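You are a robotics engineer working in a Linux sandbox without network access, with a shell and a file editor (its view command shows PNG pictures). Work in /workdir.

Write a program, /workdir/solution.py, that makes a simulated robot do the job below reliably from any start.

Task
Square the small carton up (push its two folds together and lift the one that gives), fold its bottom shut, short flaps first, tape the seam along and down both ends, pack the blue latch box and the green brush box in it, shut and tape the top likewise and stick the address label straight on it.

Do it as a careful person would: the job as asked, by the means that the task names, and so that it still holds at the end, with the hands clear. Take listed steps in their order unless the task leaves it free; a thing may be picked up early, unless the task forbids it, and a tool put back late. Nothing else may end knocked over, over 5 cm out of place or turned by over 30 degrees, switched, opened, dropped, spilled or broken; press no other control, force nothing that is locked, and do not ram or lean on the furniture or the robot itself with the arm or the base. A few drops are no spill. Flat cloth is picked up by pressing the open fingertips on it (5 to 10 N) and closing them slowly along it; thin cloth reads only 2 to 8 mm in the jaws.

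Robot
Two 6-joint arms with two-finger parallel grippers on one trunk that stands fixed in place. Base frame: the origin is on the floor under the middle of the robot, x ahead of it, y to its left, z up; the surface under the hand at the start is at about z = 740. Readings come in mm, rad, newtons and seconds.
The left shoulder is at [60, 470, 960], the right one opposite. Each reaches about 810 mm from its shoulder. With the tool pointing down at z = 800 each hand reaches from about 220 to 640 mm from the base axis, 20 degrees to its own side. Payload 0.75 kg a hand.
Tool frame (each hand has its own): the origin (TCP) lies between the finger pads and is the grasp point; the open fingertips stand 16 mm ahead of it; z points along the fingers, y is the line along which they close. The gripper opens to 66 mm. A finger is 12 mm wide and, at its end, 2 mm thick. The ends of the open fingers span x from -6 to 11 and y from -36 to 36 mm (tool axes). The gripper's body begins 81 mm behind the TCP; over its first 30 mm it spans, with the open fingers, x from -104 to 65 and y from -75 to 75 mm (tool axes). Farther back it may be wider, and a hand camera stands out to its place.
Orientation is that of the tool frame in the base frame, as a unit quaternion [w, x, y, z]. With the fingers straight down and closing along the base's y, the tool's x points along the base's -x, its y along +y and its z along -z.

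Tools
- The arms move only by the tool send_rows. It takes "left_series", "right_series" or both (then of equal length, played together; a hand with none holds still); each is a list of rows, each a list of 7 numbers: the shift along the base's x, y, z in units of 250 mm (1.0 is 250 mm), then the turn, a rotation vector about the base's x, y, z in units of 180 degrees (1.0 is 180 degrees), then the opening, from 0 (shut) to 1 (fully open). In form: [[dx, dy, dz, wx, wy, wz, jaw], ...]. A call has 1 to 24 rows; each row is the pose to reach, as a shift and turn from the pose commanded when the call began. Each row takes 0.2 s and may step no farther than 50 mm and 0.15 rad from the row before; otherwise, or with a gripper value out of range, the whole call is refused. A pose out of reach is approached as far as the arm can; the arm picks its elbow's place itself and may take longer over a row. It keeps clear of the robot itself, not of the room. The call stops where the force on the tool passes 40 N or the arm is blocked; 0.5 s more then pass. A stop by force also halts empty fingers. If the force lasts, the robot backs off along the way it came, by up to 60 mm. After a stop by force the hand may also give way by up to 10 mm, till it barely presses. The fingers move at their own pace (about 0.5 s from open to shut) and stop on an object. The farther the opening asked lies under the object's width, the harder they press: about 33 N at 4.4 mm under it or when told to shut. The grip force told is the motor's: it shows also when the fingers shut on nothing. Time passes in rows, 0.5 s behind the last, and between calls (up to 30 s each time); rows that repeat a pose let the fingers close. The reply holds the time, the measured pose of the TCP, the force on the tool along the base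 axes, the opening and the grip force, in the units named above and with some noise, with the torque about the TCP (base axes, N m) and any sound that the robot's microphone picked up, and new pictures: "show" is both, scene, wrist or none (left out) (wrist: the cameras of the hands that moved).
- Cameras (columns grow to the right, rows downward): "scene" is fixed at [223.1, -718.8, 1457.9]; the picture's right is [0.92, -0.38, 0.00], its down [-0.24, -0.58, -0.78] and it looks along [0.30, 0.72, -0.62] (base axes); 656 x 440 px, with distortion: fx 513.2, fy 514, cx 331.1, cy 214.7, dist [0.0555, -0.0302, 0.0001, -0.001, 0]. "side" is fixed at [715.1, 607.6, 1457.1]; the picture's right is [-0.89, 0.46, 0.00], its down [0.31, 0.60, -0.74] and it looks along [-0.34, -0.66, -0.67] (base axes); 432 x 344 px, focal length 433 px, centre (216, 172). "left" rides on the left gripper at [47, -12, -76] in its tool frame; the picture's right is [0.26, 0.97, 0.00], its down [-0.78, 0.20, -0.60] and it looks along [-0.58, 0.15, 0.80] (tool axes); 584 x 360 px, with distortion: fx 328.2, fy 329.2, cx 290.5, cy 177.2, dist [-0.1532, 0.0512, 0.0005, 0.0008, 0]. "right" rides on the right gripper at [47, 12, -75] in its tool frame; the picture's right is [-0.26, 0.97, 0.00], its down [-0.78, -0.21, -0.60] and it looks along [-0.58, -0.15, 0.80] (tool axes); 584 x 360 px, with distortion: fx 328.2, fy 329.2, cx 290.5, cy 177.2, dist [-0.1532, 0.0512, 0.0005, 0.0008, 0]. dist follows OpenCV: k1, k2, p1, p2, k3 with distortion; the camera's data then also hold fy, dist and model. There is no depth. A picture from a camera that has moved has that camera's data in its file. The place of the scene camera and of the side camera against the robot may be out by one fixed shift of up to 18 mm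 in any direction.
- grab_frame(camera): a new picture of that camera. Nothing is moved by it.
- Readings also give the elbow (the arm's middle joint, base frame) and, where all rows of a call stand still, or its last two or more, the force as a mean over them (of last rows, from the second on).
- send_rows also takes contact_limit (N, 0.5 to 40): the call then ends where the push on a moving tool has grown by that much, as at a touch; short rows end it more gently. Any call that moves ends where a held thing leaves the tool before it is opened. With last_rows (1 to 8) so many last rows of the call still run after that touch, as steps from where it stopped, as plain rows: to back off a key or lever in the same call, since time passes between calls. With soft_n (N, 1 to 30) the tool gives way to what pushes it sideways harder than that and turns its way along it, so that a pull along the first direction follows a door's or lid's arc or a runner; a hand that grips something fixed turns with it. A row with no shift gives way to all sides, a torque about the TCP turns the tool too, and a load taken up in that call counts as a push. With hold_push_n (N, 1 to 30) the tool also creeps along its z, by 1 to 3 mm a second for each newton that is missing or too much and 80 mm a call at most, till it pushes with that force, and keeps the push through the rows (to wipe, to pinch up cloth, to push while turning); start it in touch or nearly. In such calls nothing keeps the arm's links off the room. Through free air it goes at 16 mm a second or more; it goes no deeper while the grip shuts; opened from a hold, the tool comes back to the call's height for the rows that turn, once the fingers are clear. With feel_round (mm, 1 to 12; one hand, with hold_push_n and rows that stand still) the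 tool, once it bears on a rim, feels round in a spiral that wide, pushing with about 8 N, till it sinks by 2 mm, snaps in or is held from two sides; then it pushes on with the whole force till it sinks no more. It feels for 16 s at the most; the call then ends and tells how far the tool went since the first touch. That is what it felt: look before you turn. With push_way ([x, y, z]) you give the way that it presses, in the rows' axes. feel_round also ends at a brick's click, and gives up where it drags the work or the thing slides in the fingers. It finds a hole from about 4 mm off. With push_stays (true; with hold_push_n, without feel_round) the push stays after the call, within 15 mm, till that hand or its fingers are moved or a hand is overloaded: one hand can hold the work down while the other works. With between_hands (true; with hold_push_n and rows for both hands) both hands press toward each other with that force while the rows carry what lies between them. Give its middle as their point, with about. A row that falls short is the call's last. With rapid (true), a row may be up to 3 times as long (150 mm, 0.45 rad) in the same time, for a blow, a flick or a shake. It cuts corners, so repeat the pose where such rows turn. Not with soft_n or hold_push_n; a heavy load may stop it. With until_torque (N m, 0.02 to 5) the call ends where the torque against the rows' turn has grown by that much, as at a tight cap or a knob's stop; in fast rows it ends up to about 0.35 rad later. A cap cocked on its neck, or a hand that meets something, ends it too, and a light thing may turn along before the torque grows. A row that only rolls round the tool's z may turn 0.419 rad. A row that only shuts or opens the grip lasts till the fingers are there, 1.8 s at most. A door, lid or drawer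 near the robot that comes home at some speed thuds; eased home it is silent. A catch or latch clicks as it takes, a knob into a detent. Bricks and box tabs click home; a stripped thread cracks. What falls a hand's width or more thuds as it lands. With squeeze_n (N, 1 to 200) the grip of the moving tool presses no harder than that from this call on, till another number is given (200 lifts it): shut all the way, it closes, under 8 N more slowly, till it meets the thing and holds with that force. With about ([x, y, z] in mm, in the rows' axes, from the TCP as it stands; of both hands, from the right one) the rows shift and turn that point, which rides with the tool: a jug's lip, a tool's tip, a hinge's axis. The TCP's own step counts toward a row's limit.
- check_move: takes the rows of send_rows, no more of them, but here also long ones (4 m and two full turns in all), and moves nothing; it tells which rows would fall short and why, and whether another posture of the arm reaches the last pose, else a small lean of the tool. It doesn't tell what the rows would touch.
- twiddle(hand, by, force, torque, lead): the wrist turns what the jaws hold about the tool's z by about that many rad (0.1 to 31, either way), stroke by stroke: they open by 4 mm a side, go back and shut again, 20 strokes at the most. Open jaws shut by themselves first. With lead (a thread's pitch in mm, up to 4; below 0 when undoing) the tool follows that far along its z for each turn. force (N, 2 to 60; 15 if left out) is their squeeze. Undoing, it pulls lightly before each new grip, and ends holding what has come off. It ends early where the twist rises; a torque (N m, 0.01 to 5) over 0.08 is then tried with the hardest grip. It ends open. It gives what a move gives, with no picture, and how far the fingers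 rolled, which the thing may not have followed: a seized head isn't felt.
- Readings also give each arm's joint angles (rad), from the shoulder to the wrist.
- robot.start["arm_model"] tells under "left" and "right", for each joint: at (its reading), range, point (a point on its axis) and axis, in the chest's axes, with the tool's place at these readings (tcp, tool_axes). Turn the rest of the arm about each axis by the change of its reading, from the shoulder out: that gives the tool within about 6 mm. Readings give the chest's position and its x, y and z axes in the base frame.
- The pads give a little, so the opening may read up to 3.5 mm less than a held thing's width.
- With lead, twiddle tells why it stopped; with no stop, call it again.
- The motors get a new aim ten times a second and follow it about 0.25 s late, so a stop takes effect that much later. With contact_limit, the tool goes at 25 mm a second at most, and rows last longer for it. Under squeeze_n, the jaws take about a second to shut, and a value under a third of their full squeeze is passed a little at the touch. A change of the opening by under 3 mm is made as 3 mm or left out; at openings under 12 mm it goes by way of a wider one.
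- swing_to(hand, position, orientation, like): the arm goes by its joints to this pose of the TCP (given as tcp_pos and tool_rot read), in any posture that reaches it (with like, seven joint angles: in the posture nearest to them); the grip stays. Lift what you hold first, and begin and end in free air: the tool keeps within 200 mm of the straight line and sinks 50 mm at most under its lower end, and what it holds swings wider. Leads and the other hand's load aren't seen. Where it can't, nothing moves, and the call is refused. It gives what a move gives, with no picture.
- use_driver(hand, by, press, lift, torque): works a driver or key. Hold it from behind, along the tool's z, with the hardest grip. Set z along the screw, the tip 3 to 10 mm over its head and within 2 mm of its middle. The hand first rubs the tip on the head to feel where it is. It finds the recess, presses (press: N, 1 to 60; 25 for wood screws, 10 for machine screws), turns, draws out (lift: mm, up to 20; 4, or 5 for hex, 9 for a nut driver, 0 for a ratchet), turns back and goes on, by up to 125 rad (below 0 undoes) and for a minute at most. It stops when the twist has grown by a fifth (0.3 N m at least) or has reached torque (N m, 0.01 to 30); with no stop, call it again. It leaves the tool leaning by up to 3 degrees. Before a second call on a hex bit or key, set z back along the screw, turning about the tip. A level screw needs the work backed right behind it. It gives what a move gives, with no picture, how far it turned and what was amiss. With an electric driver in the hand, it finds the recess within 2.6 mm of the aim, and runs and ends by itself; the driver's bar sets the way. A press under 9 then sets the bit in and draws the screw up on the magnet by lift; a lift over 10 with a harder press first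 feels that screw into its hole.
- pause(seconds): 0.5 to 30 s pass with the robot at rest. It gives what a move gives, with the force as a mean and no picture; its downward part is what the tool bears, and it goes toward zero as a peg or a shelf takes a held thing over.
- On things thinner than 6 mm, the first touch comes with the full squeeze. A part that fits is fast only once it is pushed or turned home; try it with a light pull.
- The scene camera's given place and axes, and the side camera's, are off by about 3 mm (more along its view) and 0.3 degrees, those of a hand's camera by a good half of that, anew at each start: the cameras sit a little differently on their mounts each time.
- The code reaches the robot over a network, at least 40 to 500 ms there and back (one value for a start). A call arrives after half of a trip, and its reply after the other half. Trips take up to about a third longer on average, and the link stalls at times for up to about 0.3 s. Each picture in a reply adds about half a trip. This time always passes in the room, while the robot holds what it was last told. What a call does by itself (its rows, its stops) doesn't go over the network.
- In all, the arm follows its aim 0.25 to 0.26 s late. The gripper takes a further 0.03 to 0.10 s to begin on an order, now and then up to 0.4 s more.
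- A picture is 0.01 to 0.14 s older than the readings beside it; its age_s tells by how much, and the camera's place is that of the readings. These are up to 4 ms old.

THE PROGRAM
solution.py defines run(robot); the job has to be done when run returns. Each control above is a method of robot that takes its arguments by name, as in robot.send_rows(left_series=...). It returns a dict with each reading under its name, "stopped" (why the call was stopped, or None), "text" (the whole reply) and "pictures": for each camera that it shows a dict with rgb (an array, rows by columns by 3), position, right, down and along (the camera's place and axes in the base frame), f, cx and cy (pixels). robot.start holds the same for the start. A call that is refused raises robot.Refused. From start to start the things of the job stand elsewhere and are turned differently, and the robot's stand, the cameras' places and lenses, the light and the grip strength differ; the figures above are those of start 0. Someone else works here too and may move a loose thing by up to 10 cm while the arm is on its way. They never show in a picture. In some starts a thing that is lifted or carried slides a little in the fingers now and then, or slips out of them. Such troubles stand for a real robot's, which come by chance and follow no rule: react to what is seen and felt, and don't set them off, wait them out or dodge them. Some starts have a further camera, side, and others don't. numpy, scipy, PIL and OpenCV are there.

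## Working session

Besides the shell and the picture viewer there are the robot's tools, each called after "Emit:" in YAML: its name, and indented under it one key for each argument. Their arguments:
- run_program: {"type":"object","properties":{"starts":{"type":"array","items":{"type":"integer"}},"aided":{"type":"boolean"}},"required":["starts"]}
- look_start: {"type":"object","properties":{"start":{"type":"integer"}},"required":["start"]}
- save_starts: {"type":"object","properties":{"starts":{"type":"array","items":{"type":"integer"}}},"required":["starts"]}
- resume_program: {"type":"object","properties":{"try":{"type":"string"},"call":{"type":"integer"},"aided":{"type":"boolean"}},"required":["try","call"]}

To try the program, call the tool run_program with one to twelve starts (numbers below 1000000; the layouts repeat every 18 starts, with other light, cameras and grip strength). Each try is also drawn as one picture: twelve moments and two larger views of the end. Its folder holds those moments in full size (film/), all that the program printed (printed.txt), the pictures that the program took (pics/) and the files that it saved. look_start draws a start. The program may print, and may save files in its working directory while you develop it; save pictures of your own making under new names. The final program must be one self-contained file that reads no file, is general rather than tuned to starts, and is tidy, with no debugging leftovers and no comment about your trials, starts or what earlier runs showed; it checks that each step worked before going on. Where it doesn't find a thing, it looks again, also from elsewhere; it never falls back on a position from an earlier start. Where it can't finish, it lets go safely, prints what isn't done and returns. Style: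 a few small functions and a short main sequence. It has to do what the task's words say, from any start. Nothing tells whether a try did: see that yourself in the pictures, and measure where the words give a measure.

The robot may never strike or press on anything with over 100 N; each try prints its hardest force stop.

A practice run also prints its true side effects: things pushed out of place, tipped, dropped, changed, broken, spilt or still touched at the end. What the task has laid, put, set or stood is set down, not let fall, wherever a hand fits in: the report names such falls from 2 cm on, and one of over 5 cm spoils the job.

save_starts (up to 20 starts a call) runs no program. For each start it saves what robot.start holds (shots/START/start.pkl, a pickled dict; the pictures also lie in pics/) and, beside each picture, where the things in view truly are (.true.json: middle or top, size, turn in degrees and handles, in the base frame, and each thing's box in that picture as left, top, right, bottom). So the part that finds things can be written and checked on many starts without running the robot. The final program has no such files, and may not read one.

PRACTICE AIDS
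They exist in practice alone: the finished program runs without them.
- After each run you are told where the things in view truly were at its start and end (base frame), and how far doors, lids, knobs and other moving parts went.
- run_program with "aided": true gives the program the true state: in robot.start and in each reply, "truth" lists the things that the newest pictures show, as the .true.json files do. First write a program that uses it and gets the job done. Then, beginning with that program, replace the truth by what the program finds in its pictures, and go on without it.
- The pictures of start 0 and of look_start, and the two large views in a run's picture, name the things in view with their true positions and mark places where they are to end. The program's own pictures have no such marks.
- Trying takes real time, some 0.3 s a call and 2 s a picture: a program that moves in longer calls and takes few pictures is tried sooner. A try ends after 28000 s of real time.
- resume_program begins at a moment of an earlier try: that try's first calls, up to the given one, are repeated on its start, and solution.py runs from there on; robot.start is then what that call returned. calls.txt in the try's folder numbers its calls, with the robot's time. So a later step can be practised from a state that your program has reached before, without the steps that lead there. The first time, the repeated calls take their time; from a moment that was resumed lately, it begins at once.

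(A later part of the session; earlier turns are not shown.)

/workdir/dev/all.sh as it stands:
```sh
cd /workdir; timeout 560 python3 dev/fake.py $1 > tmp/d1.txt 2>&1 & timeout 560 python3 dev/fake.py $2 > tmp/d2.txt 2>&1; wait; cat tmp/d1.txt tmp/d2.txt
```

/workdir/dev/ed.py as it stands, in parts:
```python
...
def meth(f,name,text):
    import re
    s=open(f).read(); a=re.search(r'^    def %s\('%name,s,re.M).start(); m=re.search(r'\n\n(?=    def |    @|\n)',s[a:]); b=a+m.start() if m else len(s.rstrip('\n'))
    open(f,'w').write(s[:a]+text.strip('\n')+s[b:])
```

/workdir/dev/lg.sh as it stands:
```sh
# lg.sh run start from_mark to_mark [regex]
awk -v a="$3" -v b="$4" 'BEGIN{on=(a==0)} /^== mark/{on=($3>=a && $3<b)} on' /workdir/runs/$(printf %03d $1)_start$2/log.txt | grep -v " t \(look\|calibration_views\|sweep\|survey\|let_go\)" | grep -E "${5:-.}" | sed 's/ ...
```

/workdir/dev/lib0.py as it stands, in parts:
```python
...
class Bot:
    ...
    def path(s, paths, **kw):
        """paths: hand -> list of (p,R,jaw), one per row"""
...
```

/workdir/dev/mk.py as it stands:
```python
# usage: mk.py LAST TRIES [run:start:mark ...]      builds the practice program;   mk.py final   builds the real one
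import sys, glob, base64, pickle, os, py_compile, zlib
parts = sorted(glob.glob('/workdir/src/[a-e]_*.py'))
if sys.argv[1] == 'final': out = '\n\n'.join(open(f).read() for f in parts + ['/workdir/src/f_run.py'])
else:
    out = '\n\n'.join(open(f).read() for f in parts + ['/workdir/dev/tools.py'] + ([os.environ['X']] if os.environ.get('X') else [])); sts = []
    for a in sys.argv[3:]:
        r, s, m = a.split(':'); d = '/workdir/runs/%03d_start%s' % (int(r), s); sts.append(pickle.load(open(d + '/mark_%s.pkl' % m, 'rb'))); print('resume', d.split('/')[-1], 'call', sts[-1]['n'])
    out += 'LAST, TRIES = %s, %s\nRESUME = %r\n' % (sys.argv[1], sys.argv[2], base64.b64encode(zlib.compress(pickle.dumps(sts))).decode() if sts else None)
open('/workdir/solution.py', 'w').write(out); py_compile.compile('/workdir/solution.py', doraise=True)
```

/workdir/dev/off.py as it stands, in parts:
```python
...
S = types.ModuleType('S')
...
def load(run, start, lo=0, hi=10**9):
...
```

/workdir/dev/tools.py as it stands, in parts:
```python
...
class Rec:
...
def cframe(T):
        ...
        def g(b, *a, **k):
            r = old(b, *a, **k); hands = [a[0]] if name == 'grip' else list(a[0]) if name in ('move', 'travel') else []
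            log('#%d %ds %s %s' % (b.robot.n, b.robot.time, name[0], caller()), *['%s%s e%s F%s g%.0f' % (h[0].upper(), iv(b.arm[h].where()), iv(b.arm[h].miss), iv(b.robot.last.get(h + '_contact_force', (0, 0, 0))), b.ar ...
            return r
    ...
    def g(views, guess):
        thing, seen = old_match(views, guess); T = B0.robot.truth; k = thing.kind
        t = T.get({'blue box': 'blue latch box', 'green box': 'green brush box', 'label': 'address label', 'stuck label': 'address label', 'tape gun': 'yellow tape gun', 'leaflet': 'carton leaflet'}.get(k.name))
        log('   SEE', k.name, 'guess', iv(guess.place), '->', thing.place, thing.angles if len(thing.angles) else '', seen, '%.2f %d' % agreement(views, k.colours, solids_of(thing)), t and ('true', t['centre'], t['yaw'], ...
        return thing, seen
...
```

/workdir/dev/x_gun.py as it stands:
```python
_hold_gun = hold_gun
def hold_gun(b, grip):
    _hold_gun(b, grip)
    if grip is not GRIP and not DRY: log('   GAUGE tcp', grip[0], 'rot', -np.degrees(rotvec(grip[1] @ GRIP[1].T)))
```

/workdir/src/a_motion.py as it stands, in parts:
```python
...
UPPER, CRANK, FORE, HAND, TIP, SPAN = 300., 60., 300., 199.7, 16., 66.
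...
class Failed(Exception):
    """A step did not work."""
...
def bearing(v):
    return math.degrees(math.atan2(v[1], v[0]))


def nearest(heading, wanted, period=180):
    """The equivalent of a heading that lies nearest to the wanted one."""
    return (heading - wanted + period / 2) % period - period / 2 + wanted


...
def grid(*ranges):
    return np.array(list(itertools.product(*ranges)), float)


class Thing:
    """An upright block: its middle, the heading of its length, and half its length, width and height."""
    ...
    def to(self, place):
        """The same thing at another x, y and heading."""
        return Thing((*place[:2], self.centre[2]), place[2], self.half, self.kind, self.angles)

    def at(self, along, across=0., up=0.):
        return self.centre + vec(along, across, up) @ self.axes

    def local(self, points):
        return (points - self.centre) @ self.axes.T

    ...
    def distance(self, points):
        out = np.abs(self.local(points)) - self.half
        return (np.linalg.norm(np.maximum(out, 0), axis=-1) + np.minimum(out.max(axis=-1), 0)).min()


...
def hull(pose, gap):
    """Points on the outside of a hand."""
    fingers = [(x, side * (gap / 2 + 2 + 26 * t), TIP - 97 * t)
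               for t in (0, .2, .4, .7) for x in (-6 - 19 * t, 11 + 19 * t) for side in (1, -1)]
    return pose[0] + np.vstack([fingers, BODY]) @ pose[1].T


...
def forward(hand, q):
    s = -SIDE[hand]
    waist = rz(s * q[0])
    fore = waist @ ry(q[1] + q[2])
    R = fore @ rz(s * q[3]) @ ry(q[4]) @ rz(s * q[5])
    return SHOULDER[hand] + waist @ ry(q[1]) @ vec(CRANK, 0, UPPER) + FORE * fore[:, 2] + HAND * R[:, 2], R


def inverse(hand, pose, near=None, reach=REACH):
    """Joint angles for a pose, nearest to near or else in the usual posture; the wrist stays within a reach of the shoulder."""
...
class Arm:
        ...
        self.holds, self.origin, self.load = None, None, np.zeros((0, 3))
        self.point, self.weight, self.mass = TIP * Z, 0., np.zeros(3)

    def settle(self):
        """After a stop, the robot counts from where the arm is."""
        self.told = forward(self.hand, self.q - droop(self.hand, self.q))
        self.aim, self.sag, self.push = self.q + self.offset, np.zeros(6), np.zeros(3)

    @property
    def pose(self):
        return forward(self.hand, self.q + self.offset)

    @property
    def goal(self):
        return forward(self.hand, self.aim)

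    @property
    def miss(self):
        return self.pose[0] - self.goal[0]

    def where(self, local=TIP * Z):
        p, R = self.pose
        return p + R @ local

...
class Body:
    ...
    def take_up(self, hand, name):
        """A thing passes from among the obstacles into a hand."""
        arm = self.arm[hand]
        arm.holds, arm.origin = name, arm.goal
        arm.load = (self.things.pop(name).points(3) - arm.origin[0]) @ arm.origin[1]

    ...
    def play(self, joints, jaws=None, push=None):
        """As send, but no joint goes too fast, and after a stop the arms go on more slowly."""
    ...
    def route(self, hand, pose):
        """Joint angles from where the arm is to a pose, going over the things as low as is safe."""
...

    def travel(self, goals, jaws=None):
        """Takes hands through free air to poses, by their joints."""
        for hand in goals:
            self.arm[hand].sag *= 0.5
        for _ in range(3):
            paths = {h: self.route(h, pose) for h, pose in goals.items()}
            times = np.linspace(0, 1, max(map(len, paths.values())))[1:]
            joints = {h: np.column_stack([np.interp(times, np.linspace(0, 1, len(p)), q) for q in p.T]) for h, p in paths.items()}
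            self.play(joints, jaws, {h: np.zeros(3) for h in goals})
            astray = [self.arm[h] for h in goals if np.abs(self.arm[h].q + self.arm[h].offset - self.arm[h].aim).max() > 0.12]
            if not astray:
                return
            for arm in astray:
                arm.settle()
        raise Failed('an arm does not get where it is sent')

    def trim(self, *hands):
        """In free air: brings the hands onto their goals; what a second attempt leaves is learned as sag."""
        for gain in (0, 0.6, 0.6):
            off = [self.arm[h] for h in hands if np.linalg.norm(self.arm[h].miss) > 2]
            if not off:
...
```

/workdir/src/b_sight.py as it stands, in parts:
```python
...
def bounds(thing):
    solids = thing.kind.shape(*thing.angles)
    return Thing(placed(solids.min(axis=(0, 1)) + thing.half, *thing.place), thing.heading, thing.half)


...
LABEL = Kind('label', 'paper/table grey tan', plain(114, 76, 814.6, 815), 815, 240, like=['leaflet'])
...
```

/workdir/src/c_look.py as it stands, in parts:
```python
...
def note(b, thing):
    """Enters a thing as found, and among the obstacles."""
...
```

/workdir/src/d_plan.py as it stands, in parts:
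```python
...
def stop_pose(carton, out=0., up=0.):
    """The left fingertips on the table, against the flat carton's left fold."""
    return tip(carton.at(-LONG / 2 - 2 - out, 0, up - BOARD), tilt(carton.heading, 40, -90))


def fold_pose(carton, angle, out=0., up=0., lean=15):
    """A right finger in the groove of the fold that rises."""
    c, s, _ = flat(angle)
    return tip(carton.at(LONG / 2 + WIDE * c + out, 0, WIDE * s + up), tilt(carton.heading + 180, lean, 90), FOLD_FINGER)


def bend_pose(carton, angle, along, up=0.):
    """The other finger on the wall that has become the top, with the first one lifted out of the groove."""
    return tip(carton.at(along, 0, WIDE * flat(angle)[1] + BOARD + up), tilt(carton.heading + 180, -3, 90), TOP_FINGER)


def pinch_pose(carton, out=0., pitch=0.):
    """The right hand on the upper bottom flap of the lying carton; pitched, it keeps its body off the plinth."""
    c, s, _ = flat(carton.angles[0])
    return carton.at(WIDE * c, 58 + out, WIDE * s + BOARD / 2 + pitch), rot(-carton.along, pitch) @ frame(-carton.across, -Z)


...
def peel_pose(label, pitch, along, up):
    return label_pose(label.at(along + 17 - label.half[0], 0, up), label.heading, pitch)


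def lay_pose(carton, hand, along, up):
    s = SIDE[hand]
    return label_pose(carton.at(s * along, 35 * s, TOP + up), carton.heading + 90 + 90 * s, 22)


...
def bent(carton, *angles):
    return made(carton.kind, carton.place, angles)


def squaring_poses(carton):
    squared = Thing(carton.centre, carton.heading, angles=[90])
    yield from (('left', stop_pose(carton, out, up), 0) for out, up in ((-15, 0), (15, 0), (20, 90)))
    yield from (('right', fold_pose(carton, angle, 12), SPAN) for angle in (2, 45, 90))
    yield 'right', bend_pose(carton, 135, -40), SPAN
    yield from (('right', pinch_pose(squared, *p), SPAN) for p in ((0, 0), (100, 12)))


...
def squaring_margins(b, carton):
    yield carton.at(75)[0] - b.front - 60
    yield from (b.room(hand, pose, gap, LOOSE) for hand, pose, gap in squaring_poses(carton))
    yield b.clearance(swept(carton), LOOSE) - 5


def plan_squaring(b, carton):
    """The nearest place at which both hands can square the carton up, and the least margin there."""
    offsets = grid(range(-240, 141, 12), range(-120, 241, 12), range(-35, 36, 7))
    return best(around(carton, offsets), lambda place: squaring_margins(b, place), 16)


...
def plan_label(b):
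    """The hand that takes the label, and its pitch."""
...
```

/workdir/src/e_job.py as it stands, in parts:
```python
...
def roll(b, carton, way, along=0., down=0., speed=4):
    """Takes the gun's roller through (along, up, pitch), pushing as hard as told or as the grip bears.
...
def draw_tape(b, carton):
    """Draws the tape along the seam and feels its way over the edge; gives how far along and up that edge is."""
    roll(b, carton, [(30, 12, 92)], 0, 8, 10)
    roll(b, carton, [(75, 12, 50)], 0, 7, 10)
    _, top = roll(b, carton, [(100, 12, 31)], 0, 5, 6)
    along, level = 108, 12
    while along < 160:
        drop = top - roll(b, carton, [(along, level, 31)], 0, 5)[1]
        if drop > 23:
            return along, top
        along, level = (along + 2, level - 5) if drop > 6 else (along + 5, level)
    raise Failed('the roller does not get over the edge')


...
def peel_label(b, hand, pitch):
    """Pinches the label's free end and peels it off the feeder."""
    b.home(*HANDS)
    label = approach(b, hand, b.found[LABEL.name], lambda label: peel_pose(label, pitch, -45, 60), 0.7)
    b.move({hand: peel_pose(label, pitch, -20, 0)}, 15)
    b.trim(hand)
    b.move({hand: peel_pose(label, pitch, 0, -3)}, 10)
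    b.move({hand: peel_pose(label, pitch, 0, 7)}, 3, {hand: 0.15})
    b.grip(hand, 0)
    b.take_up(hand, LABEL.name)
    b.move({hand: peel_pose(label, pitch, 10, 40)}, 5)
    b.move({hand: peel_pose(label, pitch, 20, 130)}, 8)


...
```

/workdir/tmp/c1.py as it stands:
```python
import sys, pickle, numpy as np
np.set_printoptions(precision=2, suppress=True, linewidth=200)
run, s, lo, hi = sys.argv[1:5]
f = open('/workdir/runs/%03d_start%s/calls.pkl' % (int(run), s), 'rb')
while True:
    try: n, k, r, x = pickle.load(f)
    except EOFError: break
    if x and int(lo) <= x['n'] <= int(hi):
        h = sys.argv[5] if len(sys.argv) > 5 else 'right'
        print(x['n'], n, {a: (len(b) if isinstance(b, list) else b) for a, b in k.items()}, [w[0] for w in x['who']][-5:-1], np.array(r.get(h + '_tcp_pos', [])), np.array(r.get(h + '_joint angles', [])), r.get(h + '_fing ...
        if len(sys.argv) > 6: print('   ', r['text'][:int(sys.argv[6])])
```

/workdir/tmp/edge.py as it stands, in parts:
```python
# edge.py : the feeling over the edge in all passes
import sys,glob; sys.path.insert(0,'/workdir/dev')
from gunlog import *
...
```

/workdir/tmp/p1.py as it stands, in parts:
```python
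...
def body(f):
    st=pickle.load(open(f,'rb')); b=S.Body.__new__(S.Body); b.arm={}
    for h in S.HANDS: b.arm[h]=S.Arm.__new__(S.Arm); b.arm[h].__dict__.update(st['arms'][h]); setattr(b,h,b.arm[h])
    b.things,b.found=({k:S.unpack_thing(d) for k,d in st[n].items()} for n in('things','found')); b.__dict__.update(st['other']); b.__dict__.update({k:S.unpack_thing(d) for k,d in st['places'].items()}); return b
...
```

```bash
cd /workdir && cat > tmp/p11.py <<'EOF'
import sys; sys.path.insert(0,'tmp'); from p1 import *
import numpy as np
def poses(carton, shift, outs):
    squared = S.Thing(carton.at(shift), carton.heading, angles=[90])
    yield from (('left', S.stop_pose(carton, out, up), 0) for out, up in ((-15, 0), (15, 0), (20, 90)))
    yield from (('right', S.fold_pose(carton, angle, 12), S.SPAN) for angle in (2, 45, 90))
    yield 'right', S.bend_pose(carton, 135, -40), S.SPAN
    yield from (('right', S.pinch_pose(squared, *p), S.SPAN) for p in outs)
seen=set()
for f in sorted(glob.glob('runs/05[789]_start*/mark_2.pkl')+glob.glob('runs/06*_start*/mark_2.pkl'),key=lambda f:int(f.split('start')[1].split('/')[0])%18):
    s=int(f.split('start')[1].split('/')[0])
    if s%18 in seen: continue
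    seen.add(s%18)
    b=body(f); c=b.found[S.CARTON]; out=[]
    for shift,outs in ((0,((0,0),(100,12))),(27,((0,0),(30,12),(100,12)))):
        S.squaring_poses=lambda c: poses(c,shift,outs)
        m=min(S.squaring_margins(b,c)); g,r=S.plan_squaring(b,c); M=np.array(list(S.squaring_margins(b,g)))
        out.append('m%4.0f -> %s %3.0f [%d]'%(m,(g.place-c.place).round(),r,M.argmin()))
    print('L%2d'%(s%18),c.place.round(),*out,sep='  ')
EOF
python3 tmp/p11.py; W=170 bash dev/lg.sh 61 110 2 3 'raise|bend'
```

```text
L 0  [285.  18. -86.]  m -27 -> [ 72. -24.   0.]  16 [8]  m -27 -> [ 72. -24.   0.]  16 [8]
L 1  [ 436.  -80. -118.]  m -14 -> [  0. -36.  14.]  16 [1]  m -14 -> [  0. -36.  14.]  16 [1]
L 2  [ 431. -281.  -90.]  m -34 -> [-84.  36.   7.]   6 [8]  m -34 -> [-84.  72.   7.]   9 [8]
L 3  [ 392. -150.  -71.]  m -12 -> [  0.  36. -14.]  16 [4]  m -12 -> [  0.  36. -14.]  16 [4]
L 4  [ 554. -232. -114.]  m-165 -> [-72.  60.  35.]  16 [2]  m-165 -> [-72.  60.  35.]  16 [2]
L 5  [428. -81. -98.]  m  20 -> [0. 0. 0.]  16 [2]  m  20 -> [0. 0. 0.]  16 [2]
L 6  [ 374. -114.  -64.]  m -29 -> [  0.   0. -21.]  16 [9]  m -29 -> [  0.   0. -21.]  16 [10]
L 7  [ 346. -229.  -85.]  m  -8 -> [ 0. 12.  0.]   2 [4]  m  -8 -> [ 0. 12.  0.]   2 [4]
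L 8  [465. -37. -80.]  m -13 -> [-24. -24.   0.]  16 [7]  m -13 -> [-24. -24.   0.]  16 [7]
L 9  [ 547. -155.  -91.]  m -26 -> [-132.    0.    7.]  16 [4]  m -26 -> [-132.    0.    7.]  16 [4]
L10  [ 504. -249. -102.]  m -94 -> [-132.   12.   14.]  16 [10]  m -94 -> [-144.   24.    7.]  15 [11]
L11  [ 420. -143.  -80.]  m  19 -> [0. 0. 0.]  16 [4]  m  19 -> [0. 0. 0.]  16 [4]
L12  [ 410. -172.  -89.]  m -30 -> [-48.  96.   7.]  16 [1]  m -30 -> [-48.  96.   7.]  16 [1]
L13  [442. -58. -91.]  m   4 -> [  0. -24.   0.]  16 [2]  m   4 -> [  0. -24.   0.]  16 [2]
L14  [ 407. -191.  -63.]  m -63 -> [-24.   0. -21.]  16 [9]  m -81 -> [-24.   0. -21.]  16 [10]
L15  [447. -56. -91.]  m   4 -> [  0. -24.   0.]  16 [2]  m   4 -> [  0. -24.   0.]  16 [2]
L16  [ 356. -151.  -93.]  m  16 -> [0. 0. 0.]  16 [8]  m  15 -> [12.  0.  0.]  16 [4]
L17  [ 400. -123.  -76.]  m   5 -> [ 0.  0. -7.]  16 [9]  m   5 -> [ 0.  0. -7.]  16 [10]
#113 362s t raise_fold:1451 L(335 -115 820) e(1 1 0) F(-1 0 -1) g0 R(373 -482 825) e(-2 0 -3) F(-1 0 -1) g66 w2 C(354 -242 742) h-84
#114 364s m raise_fold:1452 L(333 -119 755) e(-1 0 0) F(1 -3 -1) g0 R(375 -480 763) e(0 0 -2) F(-4 1 -1) g66 w2 C(354 -242 742) h-84
#116 368s m raise_fold:1455 L(334 -118 740) e(0 0 0) F(0 -2 1) g0 R(374 -480 747) e(-1 0 -2) F(-5 1 14) g65 w2 C(354 -242 742) h-84
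#117 369s m raise_fold:1457 L(336 -124 740) e(1 1 0) F(1 0 4) g0 R(375 -474 753) e(1 0 -2) F(3 -2 -2) g66 w2 C(354 -242 742) h-84
#120 374s m raise_fold:1459 L(336 -131 740) e(0 -1 0) F(1 4 0) g0 R(373 -466 755) e(-1 3 -1) F(-2 -6 -1) g66 w2 C(353 -241 742) h-84
#121 375s m raise_fold:1461 L(335 -132 740) e(0 -1 0) F(0 13 0) g0 R(371 -465 755) e(-2 3 -1) F(-1 -14 0) g66 w2 C(353 -241 742) h-84
#122 378s m raise_fold:1463 L(335 -131 740) e(0 -1 0) F(-2 13 1) g0 R(372 -461 786) e(-1 3 0) F(2 -14 1) g66 w14 C(353 -241 742) h-84
#123 381s m raise_fold:1469 L(335 -131 740) e(-1 -1 0) F(0 3 4) g0 R(372 -448 823) e(1 0 0) F(1 -6 0) g66 w27 C(353 -241 744) h-83
#124 383s m raise_fold:1469 L(334 -131 740) e(-1 -1 0) F(-1 3 2) g0 R(370 -423 854) e(1 1 0) F(2 -5 2) g66 w44 C(353 -240 742) h-83
#125 385s m raise_fold:1469 L(334 -131 740) e(-1 -1 0) F(-1 3 2) g0 R(367 -392 879) e(2 2 1) F(2 -4 5) g66 w60 C(353 -241 742) h-83
#126 388s m raise_fold:1469 L(334 -131 740) e(-1 -1 0) F(-1 4 1) g0 R(363 -355 895) e(1 3 2) F(1 -2 3) g66 w76 c(356 -260 817) h97
#127 390s m raise_fold:1469 L(334 -131 740) e(-1 -1 0) F(0 5 2) g0 R(359 -318 900) e(1 1 2) F(1 -5 5) g66 w90 c(354 -241 820) h97
#128 392s m bend_walls:1479 R(359 -319 896) e(2 0 1) F(4 1 17) g66 w90 c(354 -242 820) h97
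#129 393s m bend_walls:1480 L(330 -100 778) e(-2 1 -2) F(-1 1 0) g0 w89 c(354 -242 819) h97
#130 398s t bend_walls:1482 L(312 369 1000) e(2 -1 0) F(1 -1 0) g66 w89 c(354 -242 819) h97
#131 401s m bend_walls:1483 R(349 -241 874) e(-1 3 -4) F(1 4 6) g65 w121 C(353 -242 742) h-83
#132 404s m bend_walls:1484 R(346 -241 868) e(-4 0 -8) F(1 2 2) g66 w126 C(352 -252 742) h-83
#133 406s m bend_walls:1486 R(346 -237 851) e(-2 -2 -3) F(-3 -2 10) g65 w135 C(354 -266 742) h-83
#137 420s m bend_walls:1489 R(356 -294 918) e(0 0 -1) F(2 2 1) g66 w90 c(354 -266 819) h97
#138 422s m bend_walls:1490 R(355 -295 962) e(0 -1 -1) F(-2 -1 -2) g66 w90 c(354 -266 819) h97
```

```bash
cd /workdir && python3 tmp/c1.py 61 110 570 573 right | cut -c1-200; cat > tmp/p12.py <<'EOF'
import sys; sys.path.insert(0,'tmp'); from p1 import *
import numpy as np
for run,s,cp in ((61,110,(326.4,84.8,140.6)),(60,92,None),(60,102,None),(60,97,None),(60,100,None),(60,108,None),(60,107,None)):
    b=body('runs/0%d_start%d/mark_14.pkl'%(run,s)); c=b.found['carton']
    if cp: c=S.note(b,c.to(cp))
    h,p=S.plan_label(b); l=b.found['label']; arm=b.arm[h]
    arm.aim=S.inverse(h,S.peel_pose(l,p,0,7)); b.take_up(h,'label')
    arm.aim=S.inverse(h,S.peel_pose(l,p,20,130))
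    path=b.route(h,S.lay_pose(c,h,40,120)); print(run,s,h,len(path))
    shut=S.bounds(S.bent(c,90,90,90,90,90))
    for q in path[::max(1,len(path)//(12 if cp else 5))]:
        P,R=S.forward(h,q); w=P-200*R[:,2]
        if cp: print('  ',P.round(),'z',R[:,2].round(2),'y',R[:,1].round(2),'hull %.0f'%shut.distance(S.hull((P,R),66)),'hang %.0f'%shut.distance(P+S.grid((-38,38),(0,-45),(100,))@R.T))
    print('   min hang',min(shut.distance(P+S.grid((-38,38),(0,-45),(100,))@R.T) for P,R in (S.forward(h,q) for q in path)).round(), 'min z',min(S.forward(h,q)[0][2] for q in path).round())
EOF
python3 tmp/p12.py; ls runs/061_start110/film | head -20
```

```text
570 send_rows {'right_series': 15} ['g', 'move', 'play', 'send'] [505.2 -49.9 967.8] [ 0.81  0.52  0.    1.26 -0.26  0.74  1.95] 0.0 30.9 None
571 send_rows {'right_series': 21} ['g', 'travel', 'play', 'send'] [418.3  -4.9 930.9] [0.77 0.72 0.   0.98 0.48 1.25 0.82] 0.2 31.4 None
572 send_rows {'right_series': 21} ['g', 'travel', 'play', 'send'] [346.9  28.3 963.8] [ 0.73  0.93  0.    0.79  1.12  1.64 -0.2 ] 0.2 32.0 None
573 send_rows {'right_series': 8} ['g', 'move', 'play', 'send'] [334.6  37.8 907.8] [ 0.76  0.99  0.    0.86  1.11  1.57 -0.31] 0.2 31.3 None
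61 110 right 39
   [505. -57. 958.] z [ 0.5  0.3 -0.8] y [0.7 0.4 0.6] hull 125 hang 85
   [501. -55. 978.] z [ 0.5  0.3 -0.8] y [0.7 0.5 0.6] hull 136 hang 82
   [488. -49. 963.] z [ 0.4  0.3 -0.9] y [0.7 0.6 0.5] hull 119 hang 60
   [474. -42. 951.] z [ 0.2  0.3 -0.9] y [0.6 0.7 0.4] hull 102 hang 38
   [459. -33. 942.] z [ 0.1  0.4 -0.9] y [0.5 0.8 0.4] hull 87 hang 15
   [443. -24. 937.] z [ 0.   0.4 -0.9] y [0.4 0.8 0.4] hull 75 hang -7
   [426. -14. 934.] z [-0.1  0.4 -0.9] y [0.3 0.9 0.4] hull 66 hang -10
   [410.  -5. 936.] z [-0.2  0.5 -0.8] y [0.2 0.9 0.4] hull 62 hang -7
   [395.   4. 940.] z [-0.3  0.5 -0.8] y [0.1 0.8 0.5] hull 61 hang -21
   [381.  11. 948.] z [-0.4  0.5 -0.7] y [-0.1  0.8  0.6] hull 66 hang -11
   [368.  17. 958.] z [-0.5  0.6 -0.6] y [-0.1  0.7  0.7] hull 74 hang 5
   [358.  21. 970.] z [-0.6  0.6 -0.5] y [-0.2  0.5  0.8] hull 85 hang 27
   [349.  23. 984.] z [-0.7  0.6 -0.4] y [-0.3  0.3  0.9] hull 99 hang 54
   min hang -21.0 min z 934.0
60 92 right 47
   min hang -38.0 min z 919.0
60 102 left 29
   min hang 47.0 min z 958.0
60 97 left 23
   min hang 41.0 min z 958.0
60 100 left 33
   min hang 47.0 min z 957.0
60 108 left 29
   min hang 47.0 min z 958.0
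60 107 left 42
   min hang 47.0 min z 951.0
00_0s.png
01_58s.png
02_130s.png
03_252s.png
04_388s.png
05_554s.png
06_814s.png
07_917s.png
08_1054s.png
09_1271s.png
10_1571s.png
11_1748s.png
```

```bash
cd /workdir && cat > tmp/e1.py <<'EOF'
import sys; sys.path.insert(0,'/workdir/dev'); from ed import *
sub(D,"""def squaring_poses(carton):
    squared = Thing(carton.centre, carton.heading, angles=[90])
""","""def squaring_poses(carton):
    squared = Thing(carton.at(27), carton.heading, angles=[90])    # it slides as its walls are bent
""")
sub(D,"for p in ((0, 0), (100, 12)))","for p in ((0, 0), (30, 12), (100, 12)))")
sub(E_,"""    b.take_up(hand, LABEL.name)
""","""    b.take_up(hand, LABEL.name)
    b.arm[hand].load = grid((-38, 38), (-45, 0), [105])
""")
sub(E_,"""    along, level = 108, 12
    while along < 160:
        drop = top - roll(b, carton, [(along, level, 31)], 0, 5)[1]
        if drop > 23:
            return along, top
        along, level = (along + 2, level - 5) if drop > 6 else (along + 5, level)
""","""    along, level = 108, 12
    for _ in range(14):
        drop = top - roll(b, carton, [(along, level, 31)], 0, 5)[1]
        if drop > 23:
            return along, top
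        along += 5 if drop < 6 else 2 if drop < 12 else -2
        level -= 5 * (drop >= 6)
""")
sub(A,"""    def where(self, local=TIP * Z):""","""    @property
    def astray(self):
        return np.abs(self.q + self.offset - self.aim).max() > 0.12

    def where(self, local=TIP * Z):""")
meth(A,'travel','''    def travel(self, goals, jaws=None):
        """Takes hands through free air to poses, by their joints."""
        arms = [self.arm[h] for h in goals]
        for arm in arms:
            arm.sag *= 0.5
        for _ in range(3):
            for arm in arms:
                if arm.astray:
                    arm.settle()
            paths = {h: self.route(h, pose) for h, pose in goals.items()}
            times = np.linspace(0, 1, max(map(len, paths.values())))[1:]
            joints = {h: np.column_stack([np.interp(times, np.linspace(0, 1, len(p)), q) for q in p.T]) for h, p in paths.items()}
            self.play(joints, jaws, {h: np.zeros(3) for h in goals})
            if not any(arm.astray for arm in arms):
                return
        for arm in arms:
            if arm.astray:
                arm.settle()
        raise Failed('an arm does not get where it is sent')
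''')
EOF
python3 tmp/e1.py; sed -n '/def travel/,/def trim/p' src/a_motion.py
```

```text
    def travel(self, goals, jaws=None):
        """Takes hands through free air to poses, by their joints."""
        arms = [self.arm[h] for h in goals]
        for arm in arms:
            arm.sag *= 0.5
        for _ in range(3):
            for arm in arms:
                if arm.astray:
                    arm.settle()
            paths = {h: self.route(h, pose) for h, pose in goals.items()}
            times = np.linspace(0, 1, max(map(len, paths.values())))[1:]
            joints = {h: np.column_stack([np.interp(times, np.linspace(0, 1, len(p)), q) for q in p.T]) for h, p in paths.items()}
            self.play(joints, jaws, {h: np.zeros(3) for h in goals})
            if not any(arm.astray for arm in arms):
                return
        for arm in arms:
            if arm.astray:
                arm.settle()
        raise Failed('an arm does not get where it is sent')

    def trim(self, *hands):
```

```bash
cd /workdir && cat > tmp/e1.py <<'EOF'
import sys; sys.path.insert(0,'/workdir/dev'); from ed import *
sub(A,"""    @property
    def astray(self):
        return np.abs(self.q + self.offset - self.aim).max() > 0.12

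""","")
meth(A,'travel','''    def settle_strays(self, hands):
        """An arm that has stayed far from its aim goes on from where it is. Gives those arms."""
        strays = [arm for arm in map(self.arm.get, hands) if np.abs(arm.q + arm.offset - arm.aim).max() > 0.12]
        for arm in strays:
            arm.settle()
        return strays

    def travel(self, goals, jaws=None):
        """Takes hands through free air to poses, by their joints."""
        for hand in goals:
            self.arm[hand].sag *= 0.5
        self.settle_strays(goals)
        for _ in range(3):
            paths = {h: self.route(h, pose) for h, pose in goals.items()}
            times = np.linspace(0, 1, max(map(len, paths.values())))[1:]
            joints = {h: np.column_stack([np.interp(times, np.linspace(0, 1, len(p)), q) for q in p.T]) for h, p in paths.items()}
            self.play(joints, jaws, {h: np.zeros(3) for h in goals})
            if not self.settle_strays(goals):
                return
        raise Failed('an arm does not get where it is sent')
''')
EOF
python3 tmp/e1.py; X=dev/x_gun.py python3 dev/mk.py 15 4; sed -i "s/b.take_up(h,'label')/b.take_up(h,'label'); arm.load=S.grid((-38, 38), (-45, 0), [105])/" tmp/p12.py; python3 tmp/p12.py | grep -v "^   \["; sed -n '/def settle_strays/,/def trim/p' src/a_motion.py | head -30;  python3 dev/gl.py 61 128 649 680 | cut -c1-110
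```

```text
61 110 right 42
   min hang 37.0 min z 958.0
60 92 right 53
   min hang 47.0 min z 958.0
60 102 left 29
   min hang 47.0 min z 958.0
60 97 left 23
   min hang 41.0 min z 958.0
60 100 left 33
   min hang 47.0 min z 957.0
60 108 left 29
   min hang 47.0 min z 958.0
60 107 left 43
   min hang 47.0 min z 958.0
    def settle_strays(self, hands):
        """An arm that has stayed far from its aim goes on from where it is. Gives those arms."""
        strays = [arm for arm in map(self.arm.get, hands) if np.abs(arm.q + arm.offset - arm.aim).max() > 0.12]
        for arm in strays:
            arm.settle()
        return strays

    def travel(self, goals, jaws=None):
        """Takes hands through free air to poses, by their joints."""
        for hand in goals:
            self.arm[hand].sag *= 0.5
        self.settle_strays(goals)
        for _ in range(3):
            paths = {h: self.route(h, pose) for h, pose in goals.items()}
            times = np.linspace(0, 1, max(map(len, paths.values())))[1:]
            joints = {h: np.column_stack([np.interp(times, np.linspace(0, 1, len(p)), q) for q in p.T]) for h, p in paths.items()}
            self.play(joints, jaws, {h: np.zeros(3) for h in goals})
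            if not self.settle_strays(goals):
                return
        raise Failed('an arm does not get where it is sent')

    def trim(self, *hands):
#651 start_64 (-144 0 -48) p141 err[-2 -3 -6] rot[-1  0  0] tcp[-194   33   -3] g22 
#652 start_65 (-145 0 -46) p141 err[-2 -5 -6] rot[-1  0  0] tcp[-193   33   -3] g22 
#653 start_66 (-124 -1 -54) p139 err[ -7  -5 -10] rot[-1  0  6] tcp[-195   33   -2] g24 rip, snap, rip
#655 start_68 (-126 -2 -10) p138 err[-1 -3 -1] rot[-1  0  8] tcp[-195   33   -3] g24 snap, rip, rip
#656 start_73 (-126 -2 -10) p107 err[16 -3 10] rot[-1  0  7] tcp[-196   31   -3] g24 
#657 start_74 (-88 0 15) p100 err[ 4 -4  4] rot[0 0 1] tcp[-198   30   -3] g22 
#658 start_75 (-92 -2 9) p97 err[15 -2  7] rot[-1  0 -1] tcp[-198   29   -4] g22 rip
#659 start_76 (-43 -3 9) p100 err[ 7 -3  5] rot[-1  0 -1] tcp[-197   29   -4] g22 rip
#666 draw_t81 (23 -2 9) p90 err[ 3 -4  3] rot[ 1  0 -2] tcp[-198   28   -3] g22 rip, rip
#667 draw_t82 (64 -4 9) p47 err[15  5 -3] rot[ 1 -3  6] tcp[-201   29   -3] g23 rip, rip
#668 draw_t83 (89 -4 10) p28 err[ 21   5 -14] rot[ 1 -3  6] tcp[-203   28   -3] g23 rip
#669 draw_t86 (100 -3 11) p29 err[ 20   3 -12] rot[ 1 -3  5] tcp[-203   28   -3] g23 
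#670 draw_t86 (105 -2 10) p29 err[13  4 -5] rot[ 1 -3  5] tcp[-203   28   -3] g23 rip
#671 draw_t86 (112 0 8) p29 err[15  2 -7] rot[ 2 -3  4] tcp[-203   28   -2] g23 
#672 draw_t86 (134 2 -17) p37 err[12 -5 -1] rot[ 0  0 -2] tcp[-203   27   -3] g22 
#673 draw_t86 (134 3 -21) p37 err[11 -4  0] rot[-1  0 -2] tcp[-203   26   -3] g22 
#674 draw_t86 (136 3 -25) p37 err[10 -4  1] rot[-1  0 -2] tcp[-203   26   -3] g22 
#675 draw_t86 (138 1 -30) p37 err[10 -3  1] rot[ 0 -1 -2] tcp[-204   26   -3] g22 
#676 cut_ta96 (125 4 -35) p31 err[14 -3 -4] rot[ 2 -1 -7] tcp[-204   26   -3] g24 rip
#677 cut_ta97 (124 4 -60) p30 err[ 9 -3  3] rot[ 2 -1 -7] tcp[-205   26   -3] g24 rip, snap, rip
#678 cut_ta99 (126 3 -54) p35 err[10 -2  0] rot[ 5 -2 -8] tcp[-203   26   -3] g24 
#679 cut_ta01 (127 0 -54) p47 err[ 2 -1  7] rot[ 6 -3 -9] tcp[-203   26   -3] g24 snap
#680 cut_ta03 (172 4 -61) p52 err[-12  -4  16] rot[ 4 -1 -8] tcp[-203   26   -3] g24 
```

```bash
cd /workdir && python3 tmp/wall.py 61 110,115,120,128 2>&1 | tail -3; bash dev/all.sh 2,7 12,10
```

```text
2 1247 s, 422 calls W [ 320. -115.  144.] P [320. -55.] 3:stand_up1521:rplinth=2 8:turn_over1880:lq4=1 8:turn_over1880:lq6=1 13:hold_down1759:lplinth=2 14:peel_label1926:r feeder=29
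7 1192 s, 408 calls W [ 330. -145.  144.] P [310. -75.] 2:raise_fold1457:r tape gun=1 2:raise_fold1460:l feeder=6 2:raise_fold1460:r tape gun=8 2:raise_fold1462:l feeder=7 2:raise_fold1464:l feeder=4 3:stand_up1521:rplinth=9 3:stand_up1522:rplinth=5 3:stand_up1526:rplinth=1 5:fold_short_flaps1598:lreach=2 8:turn_over1880:lq4=1 8:turn_over1880:lq6=1 10:set_box1340:lreach=0 10:set_box1348:lreach=0 14:peel_label1926:l feeder=30 14:stick_label1953:lplinth=2
12 1240 s, 424 calls W [ 390. -105.  137.] P [330. -25.] 14:peel_label1926:l feeder=29
10 1201 s, 409 calls W [ 370. -115.  137.] P [330. -25.] 2:raise_fold1462:ltable=0 14:peel_label1926:l feeder=30
```

View /workdir/tmp/a.png

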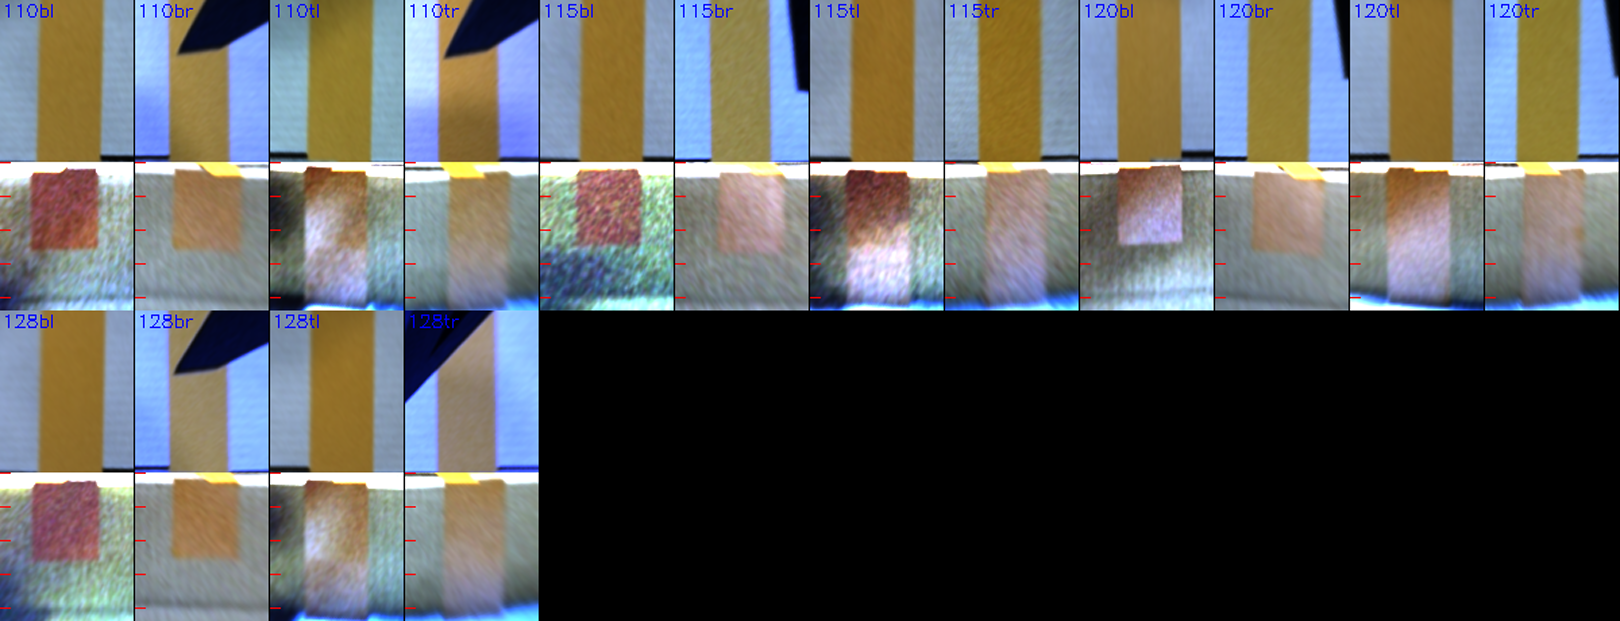

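```bash
cd /workdir && cat > tmp/p13.py <<'EOF'
import sys; sys.path.insert(0,'tmp'); from p1 import *
import numpy as np
for f in ('runs/058_start79','runs/060_start97','runs/061_start115','runs/060_start92','runs/061_start110','runs/061_start128'):
    b=body(f+'/mark_2.pkl'); c=b.found[S.CARTON]; g,r=S.plan_squaring(b,c)
    print(f[5:],c.place.round(),np.round(list(S.squaring_margins(b,c))),'\n     ',(g.place-c.place).round(),np.round(list(S.squaring_margins(b,g))))
EOF
python3 tmp/p13.py; sed -n 1,60p dev/fake.py
```

```text
058_start79 [ 346. -229.  -85.] [104.  27.  17.  37.  -8.  77. 113. 116.   8.   7.  12.  -4.] 
      [ 0. 24. -7.] [ 95.  18.   5.  41.  20.  93. 105. 121.   5.  21.  21.   2.]
060_start97 [ 348. -228.  -85.] [110.  28.  17.  37.  -8.  77. 114. 117.   9.   8.  12.  -4.] 
      [ 0. 24. -7.] [101.  18.   6.  41.  20.  93. 105. 122.   7.  21.  21.   2.]
061_start115 [ 347. -228.  -85.] [105.  28.  17.  37.  -8.  78. 113. 117.   9.   8.  13.  -4.] 
      [ 0. 12.  0.] [105.  21.  11.  35.   3.  85. 112. 119.   9.  20.  21.   3.]
060_start92 [ 431. -283.  -90.] [179. -35. -22.  -6.  44. 118. 126. 125.  21.  -3. -25.  -8.] 
      [-84.  72.   7.] [104.  16.  10.  27.  64. 105. 115. 119.   9.  12.  13.  15.]
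061_start110 [ 431. -280.  -90.] [179. -33. -22.  -4.  44. 118. 126. 125.  23.  -0. -22.  -8.] 
      [-84.  72.   7.] [104.  16.  10.  27.  64. 104. 114. 120.   9.  16.  16.  15.]
061_start128 [ 431. -282.  -90.] [179. -34. -22.  -5.  44. 118. 126. 125.  22.  -2. -24.  -8.] 
      [-84.  72.   7.] [104.  16.  10.  27.  64. 105. 115. 119.  10.  13.  13.  15.]
"""A perfect robot for dry runs."""
import sys, os, pickle, importlib.util, numpy as np
from scipy.spatial.transform import Rotation
sys.path.insert(0, '/workdir/dev'); os.chdir('/workdir/tmp')
from layouts import layout
spec = importlib.util.spec_from_file_location('sol', '/workdir/solution.py'); S = importlib.util.module_from_spec(spec); spec.loader.exec_module(S); S.DRY = True
import traceback; JOBLINE = open('/workdir/solution.py').read().split('def take_box')[0].count('\n')
def links(h, q):
    s = -S.SIDE[h]; e = S.SHOULDER[h] + S.rz(s * q[0]) @ S.ry(q[1]) @ S.vec(60, 0, 300); p, R = S.forward(h, q); w = p - 200 * R[:, 2]
    return np.linspace(e, w, 8)
class Fake:
    class Refused(Exception): pass
    def __init__(s, n, truth=None, verbose=False):
        s.start = pickle.load(open('/workdir/shots/%d/start.pkl' % n, 'rb')); s.t = s.n = 0; s.verbose = verbose; s.W = {}; s.tag = ''; s.extra = None
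        s.truth = list((truth or layout(n)).values()); s.told, s.q, s.jaw = {}, {}, {}
        for h in S.HANDS:
            a = S.Arm(h, s.start); s.told[h], s.q[h], s.jaw[h] = a.told, a.q - S.droop(h, a.q), 1.
        s.start = dict(s.start, truth=s.truth)
    def reply(s):
        r = dict(time_s=s.t, stopped=None, text='', pictures={}, truth=s.truth)
        for h in S.HANDS:
            q = s.q[h] + S.droop(h, s.q[h]); p, R = S.forward(h, q); x, y, z, w = Rotation.from_matrix(R).as_quat()
            r.update({h + '_tcp_pos': list(p), h + '_tool_rot': [w, x, y, z], h + '_joint angles': list(np.insert(q, 2, 0)), h + '_finger_gap': 66 * s.jaw[h], h + '_contact_force': [0, 0, 0], h + '_gripper_force': 27, h + '_wrist_torque': [0, 0, 0]})
        return r
    def warn(s, key, v):
        if v > 0: key = s.tag + ':' + [f.name + str(f.lineno) for f in traceback.extract_stack() if 'solution' in f.filename and f.lineno > JOBLINE and f.name not in ('f', 'g', 'roll', '<lambda>')][-1] + ':' + key; s.W[key] = max(s.W.get(key, 0), round(float(v)))
    def send_rows(s, left_series=None, right_series=None, **k):
        s.n += 1; ser = {h: r for h, r in (('left', left_series), ('right', right_series)) if r}; base = dict(s.told)
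        n = len(next(iter(ser.values()))); assert n <= 24
        for i in range(n):
            for h, rows in ser.items():
                r = np.array(rows[i]); p, R = base[h][0] + 250 * r[:3], S.turn(r[3:6] * np.pi) @ base[h][1]; assert 0 <= r[6] <= 1
                assert np.linalg.norm(p - s.told[h][0]) <= 50.01 and np.linalg.norm(S.rotvec(R @ s.told[h][1].T)) <= .1501
                q = S.inverse(h, (p, R), s.q[h]); s.warn(h[0] + 'jump', np.degrees(np.abs(q - s.q[h]).max()) - 28)
                s.told[h], s.q[h], s.jaw[h] = (p, R), q, r[6]
                s.warn(h[0] + 'reach', np.linalg.norm(p - S.HAND * R[:, 2] - S.SHOULDER[h]) - 601)
                for j in range(6): s.warn('%sq%d' % (h[0], j + 1), np.degrees(max(S.LOW[j] - q[j], q[j] - S.HIGH[j])) + 1)
                s.warn(h[0] + 'sing', 8 - np.degrees(q[4]))
            P = {h: S.hull(S.forward(h, s.q[h] + S.droop(h, s.q[h])), 66 * s.jaw[h]) for h in S.HANDS}; L = {h: links(h, s.q[h]) for h in S.HANDS}
            D = lambda a, b: np.linalg.norm(a[:, None] - b[None], axis=2).min()
            s.warn('hands', 18 - D(P['left'], P['right'])); s.warn('links', 50 - min(D(P['left'], L['right']), D(L['left'], P['right']), D(L['left'], L['right']) - 30))
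            for h in ser: s.warn(h[0] + 'plinth', 8 - S.PLINTH.distance(P[h])); s.warn(h[0] + 'table', 748 - P[h][16:, 2].min())
            if s.extra: s.extra(s, P, ser)
        s.t += .2 * n + .9
        if s.verbose: print('#%d' % s.n, s.tag, *['%s%s' % (h[0], np.degrees(s.q[h]).round().astype(int)) for h in ser])
        return s.reply()
    def grab_frame(s, camera): s.n += 1; return dict(text='', pictures={}, truth=s.truth)
    def pause(s, seconds): s.n += 1; s.t += seconds; return s.reply()
from scene import scene
S.check = lambda *a: None; S.snap = lambda b, h: None; S.match = S.recognise = lambda v, g: (g, True); S.agreement = lambda *a: (1, 999)
S.apart = lambda b, v, k: v; S.tape_shows = lambda *a: True; S.fit = lambda v, c, shape, guess, *a: guess
def packed(b, k):
    S.look(b, ['left'], S.seat(b.found['carton'], k)[0].centre, 330); packed.n += 1
    box = S.seat(b.found['carton'], k)[0]; return box.block((-12 * (packed.n % 2), 0, 0), box.half)
packed.n = 0; S.packed = packed
_roll = S.roll
def roll(b, c, way, *a, **k):
    r = _roll(b, c, way, *a, **k); return S.vec(max(way[-1][0], 126) if way[-1][1] < 0 else way[-1][0], 9 if 0 < way[-1][0] < 122 else way[-1][1] - 10)
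S.roll = roll
_reply = Fake.reply
```

```bash
cd /workdir && python3 - <<'EOF' 2>/dev/null
import sys; sys.path.insert(0,'dev')
from gunlog import *
import glob
for g in sorted(glob.glob('runs/05[6789]_start*/mark_15.pkl')+glob.glob('runs/06*_start*/mark_15.pkl'),key=lambda f:int(f.split('start')[1].split('/')[0])%18):
    T=pickle.load(open(g,'rb'))['truth']; c,R=S.cframe(T); cart=S.Thing(c,S.nearest(S.bearing(R[:,0]),135)); l=T['address label']
    print('L%d'%(int(g.split('start')[1].split('/')[0])%18),cart.local(np.array(l['centre']))[:2].round(),round(S.nearest(l['yaw']+90,cart.heading)-cart.heading),end=' | ')
print(l)
EOF
```

```text
L0 [-4. 37.] -1 | L0 [-8. 35.] 0 | L0 [-3. 35.] 0 | L1 [-1. 35.] 1 | L1 [-2. 36.] 0 | L2 [ 12. -36.] 0 | L2 [  7. -41.] 0 | L2 [-10.  -9.] -10 | L3 [-2. 36.] 0 | L3 [ 2. 35.] 0 | L3 [-1. 35.] 0 | L4 [-5. 34.] -1 | L4 [-6. 35.] 0 | L5 [-5. 31.] 0 | L5 [-4. 34.] 0 | L6 [-2. 32.] -1 | L6 [-4. 30.] -2 | L6 [-5. 33.] 0 | L7 [-4. 35.] 0 | L7 [-2. 37.] -1 | L7 [-2. 35.] -1 | L7 [-1. 36.] -1 | L8 [-5. 39.] 0 | L8 [-5. 38.] 0 | L9 [-5. 38.] 0 | L9 [-4. 40.] 0 | L10 [-6. 36.] 1 | L11 [-7. 33.] 0 | L12 [-1. 36.] 0 | L12 [-2. 38.] 3 | L13 [-5. 35.] -1 | L14 [-3. 37.] 0 | L15 [-4. 36.] 1 | L15 [-4. 35.] 0 | L16 [-5. 37.] -1 | L17 [-4. 36.] 0 | L17 [-4. 34.] -1 | {'name': 'address label', 'centre': [418.0, -71.0, 845.0], 'size': [76.0, 114.0, 0.0], 'yaw': -133.0, 'tilt': 0, 'foot_top_z': [844.0, 845.0]}
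```

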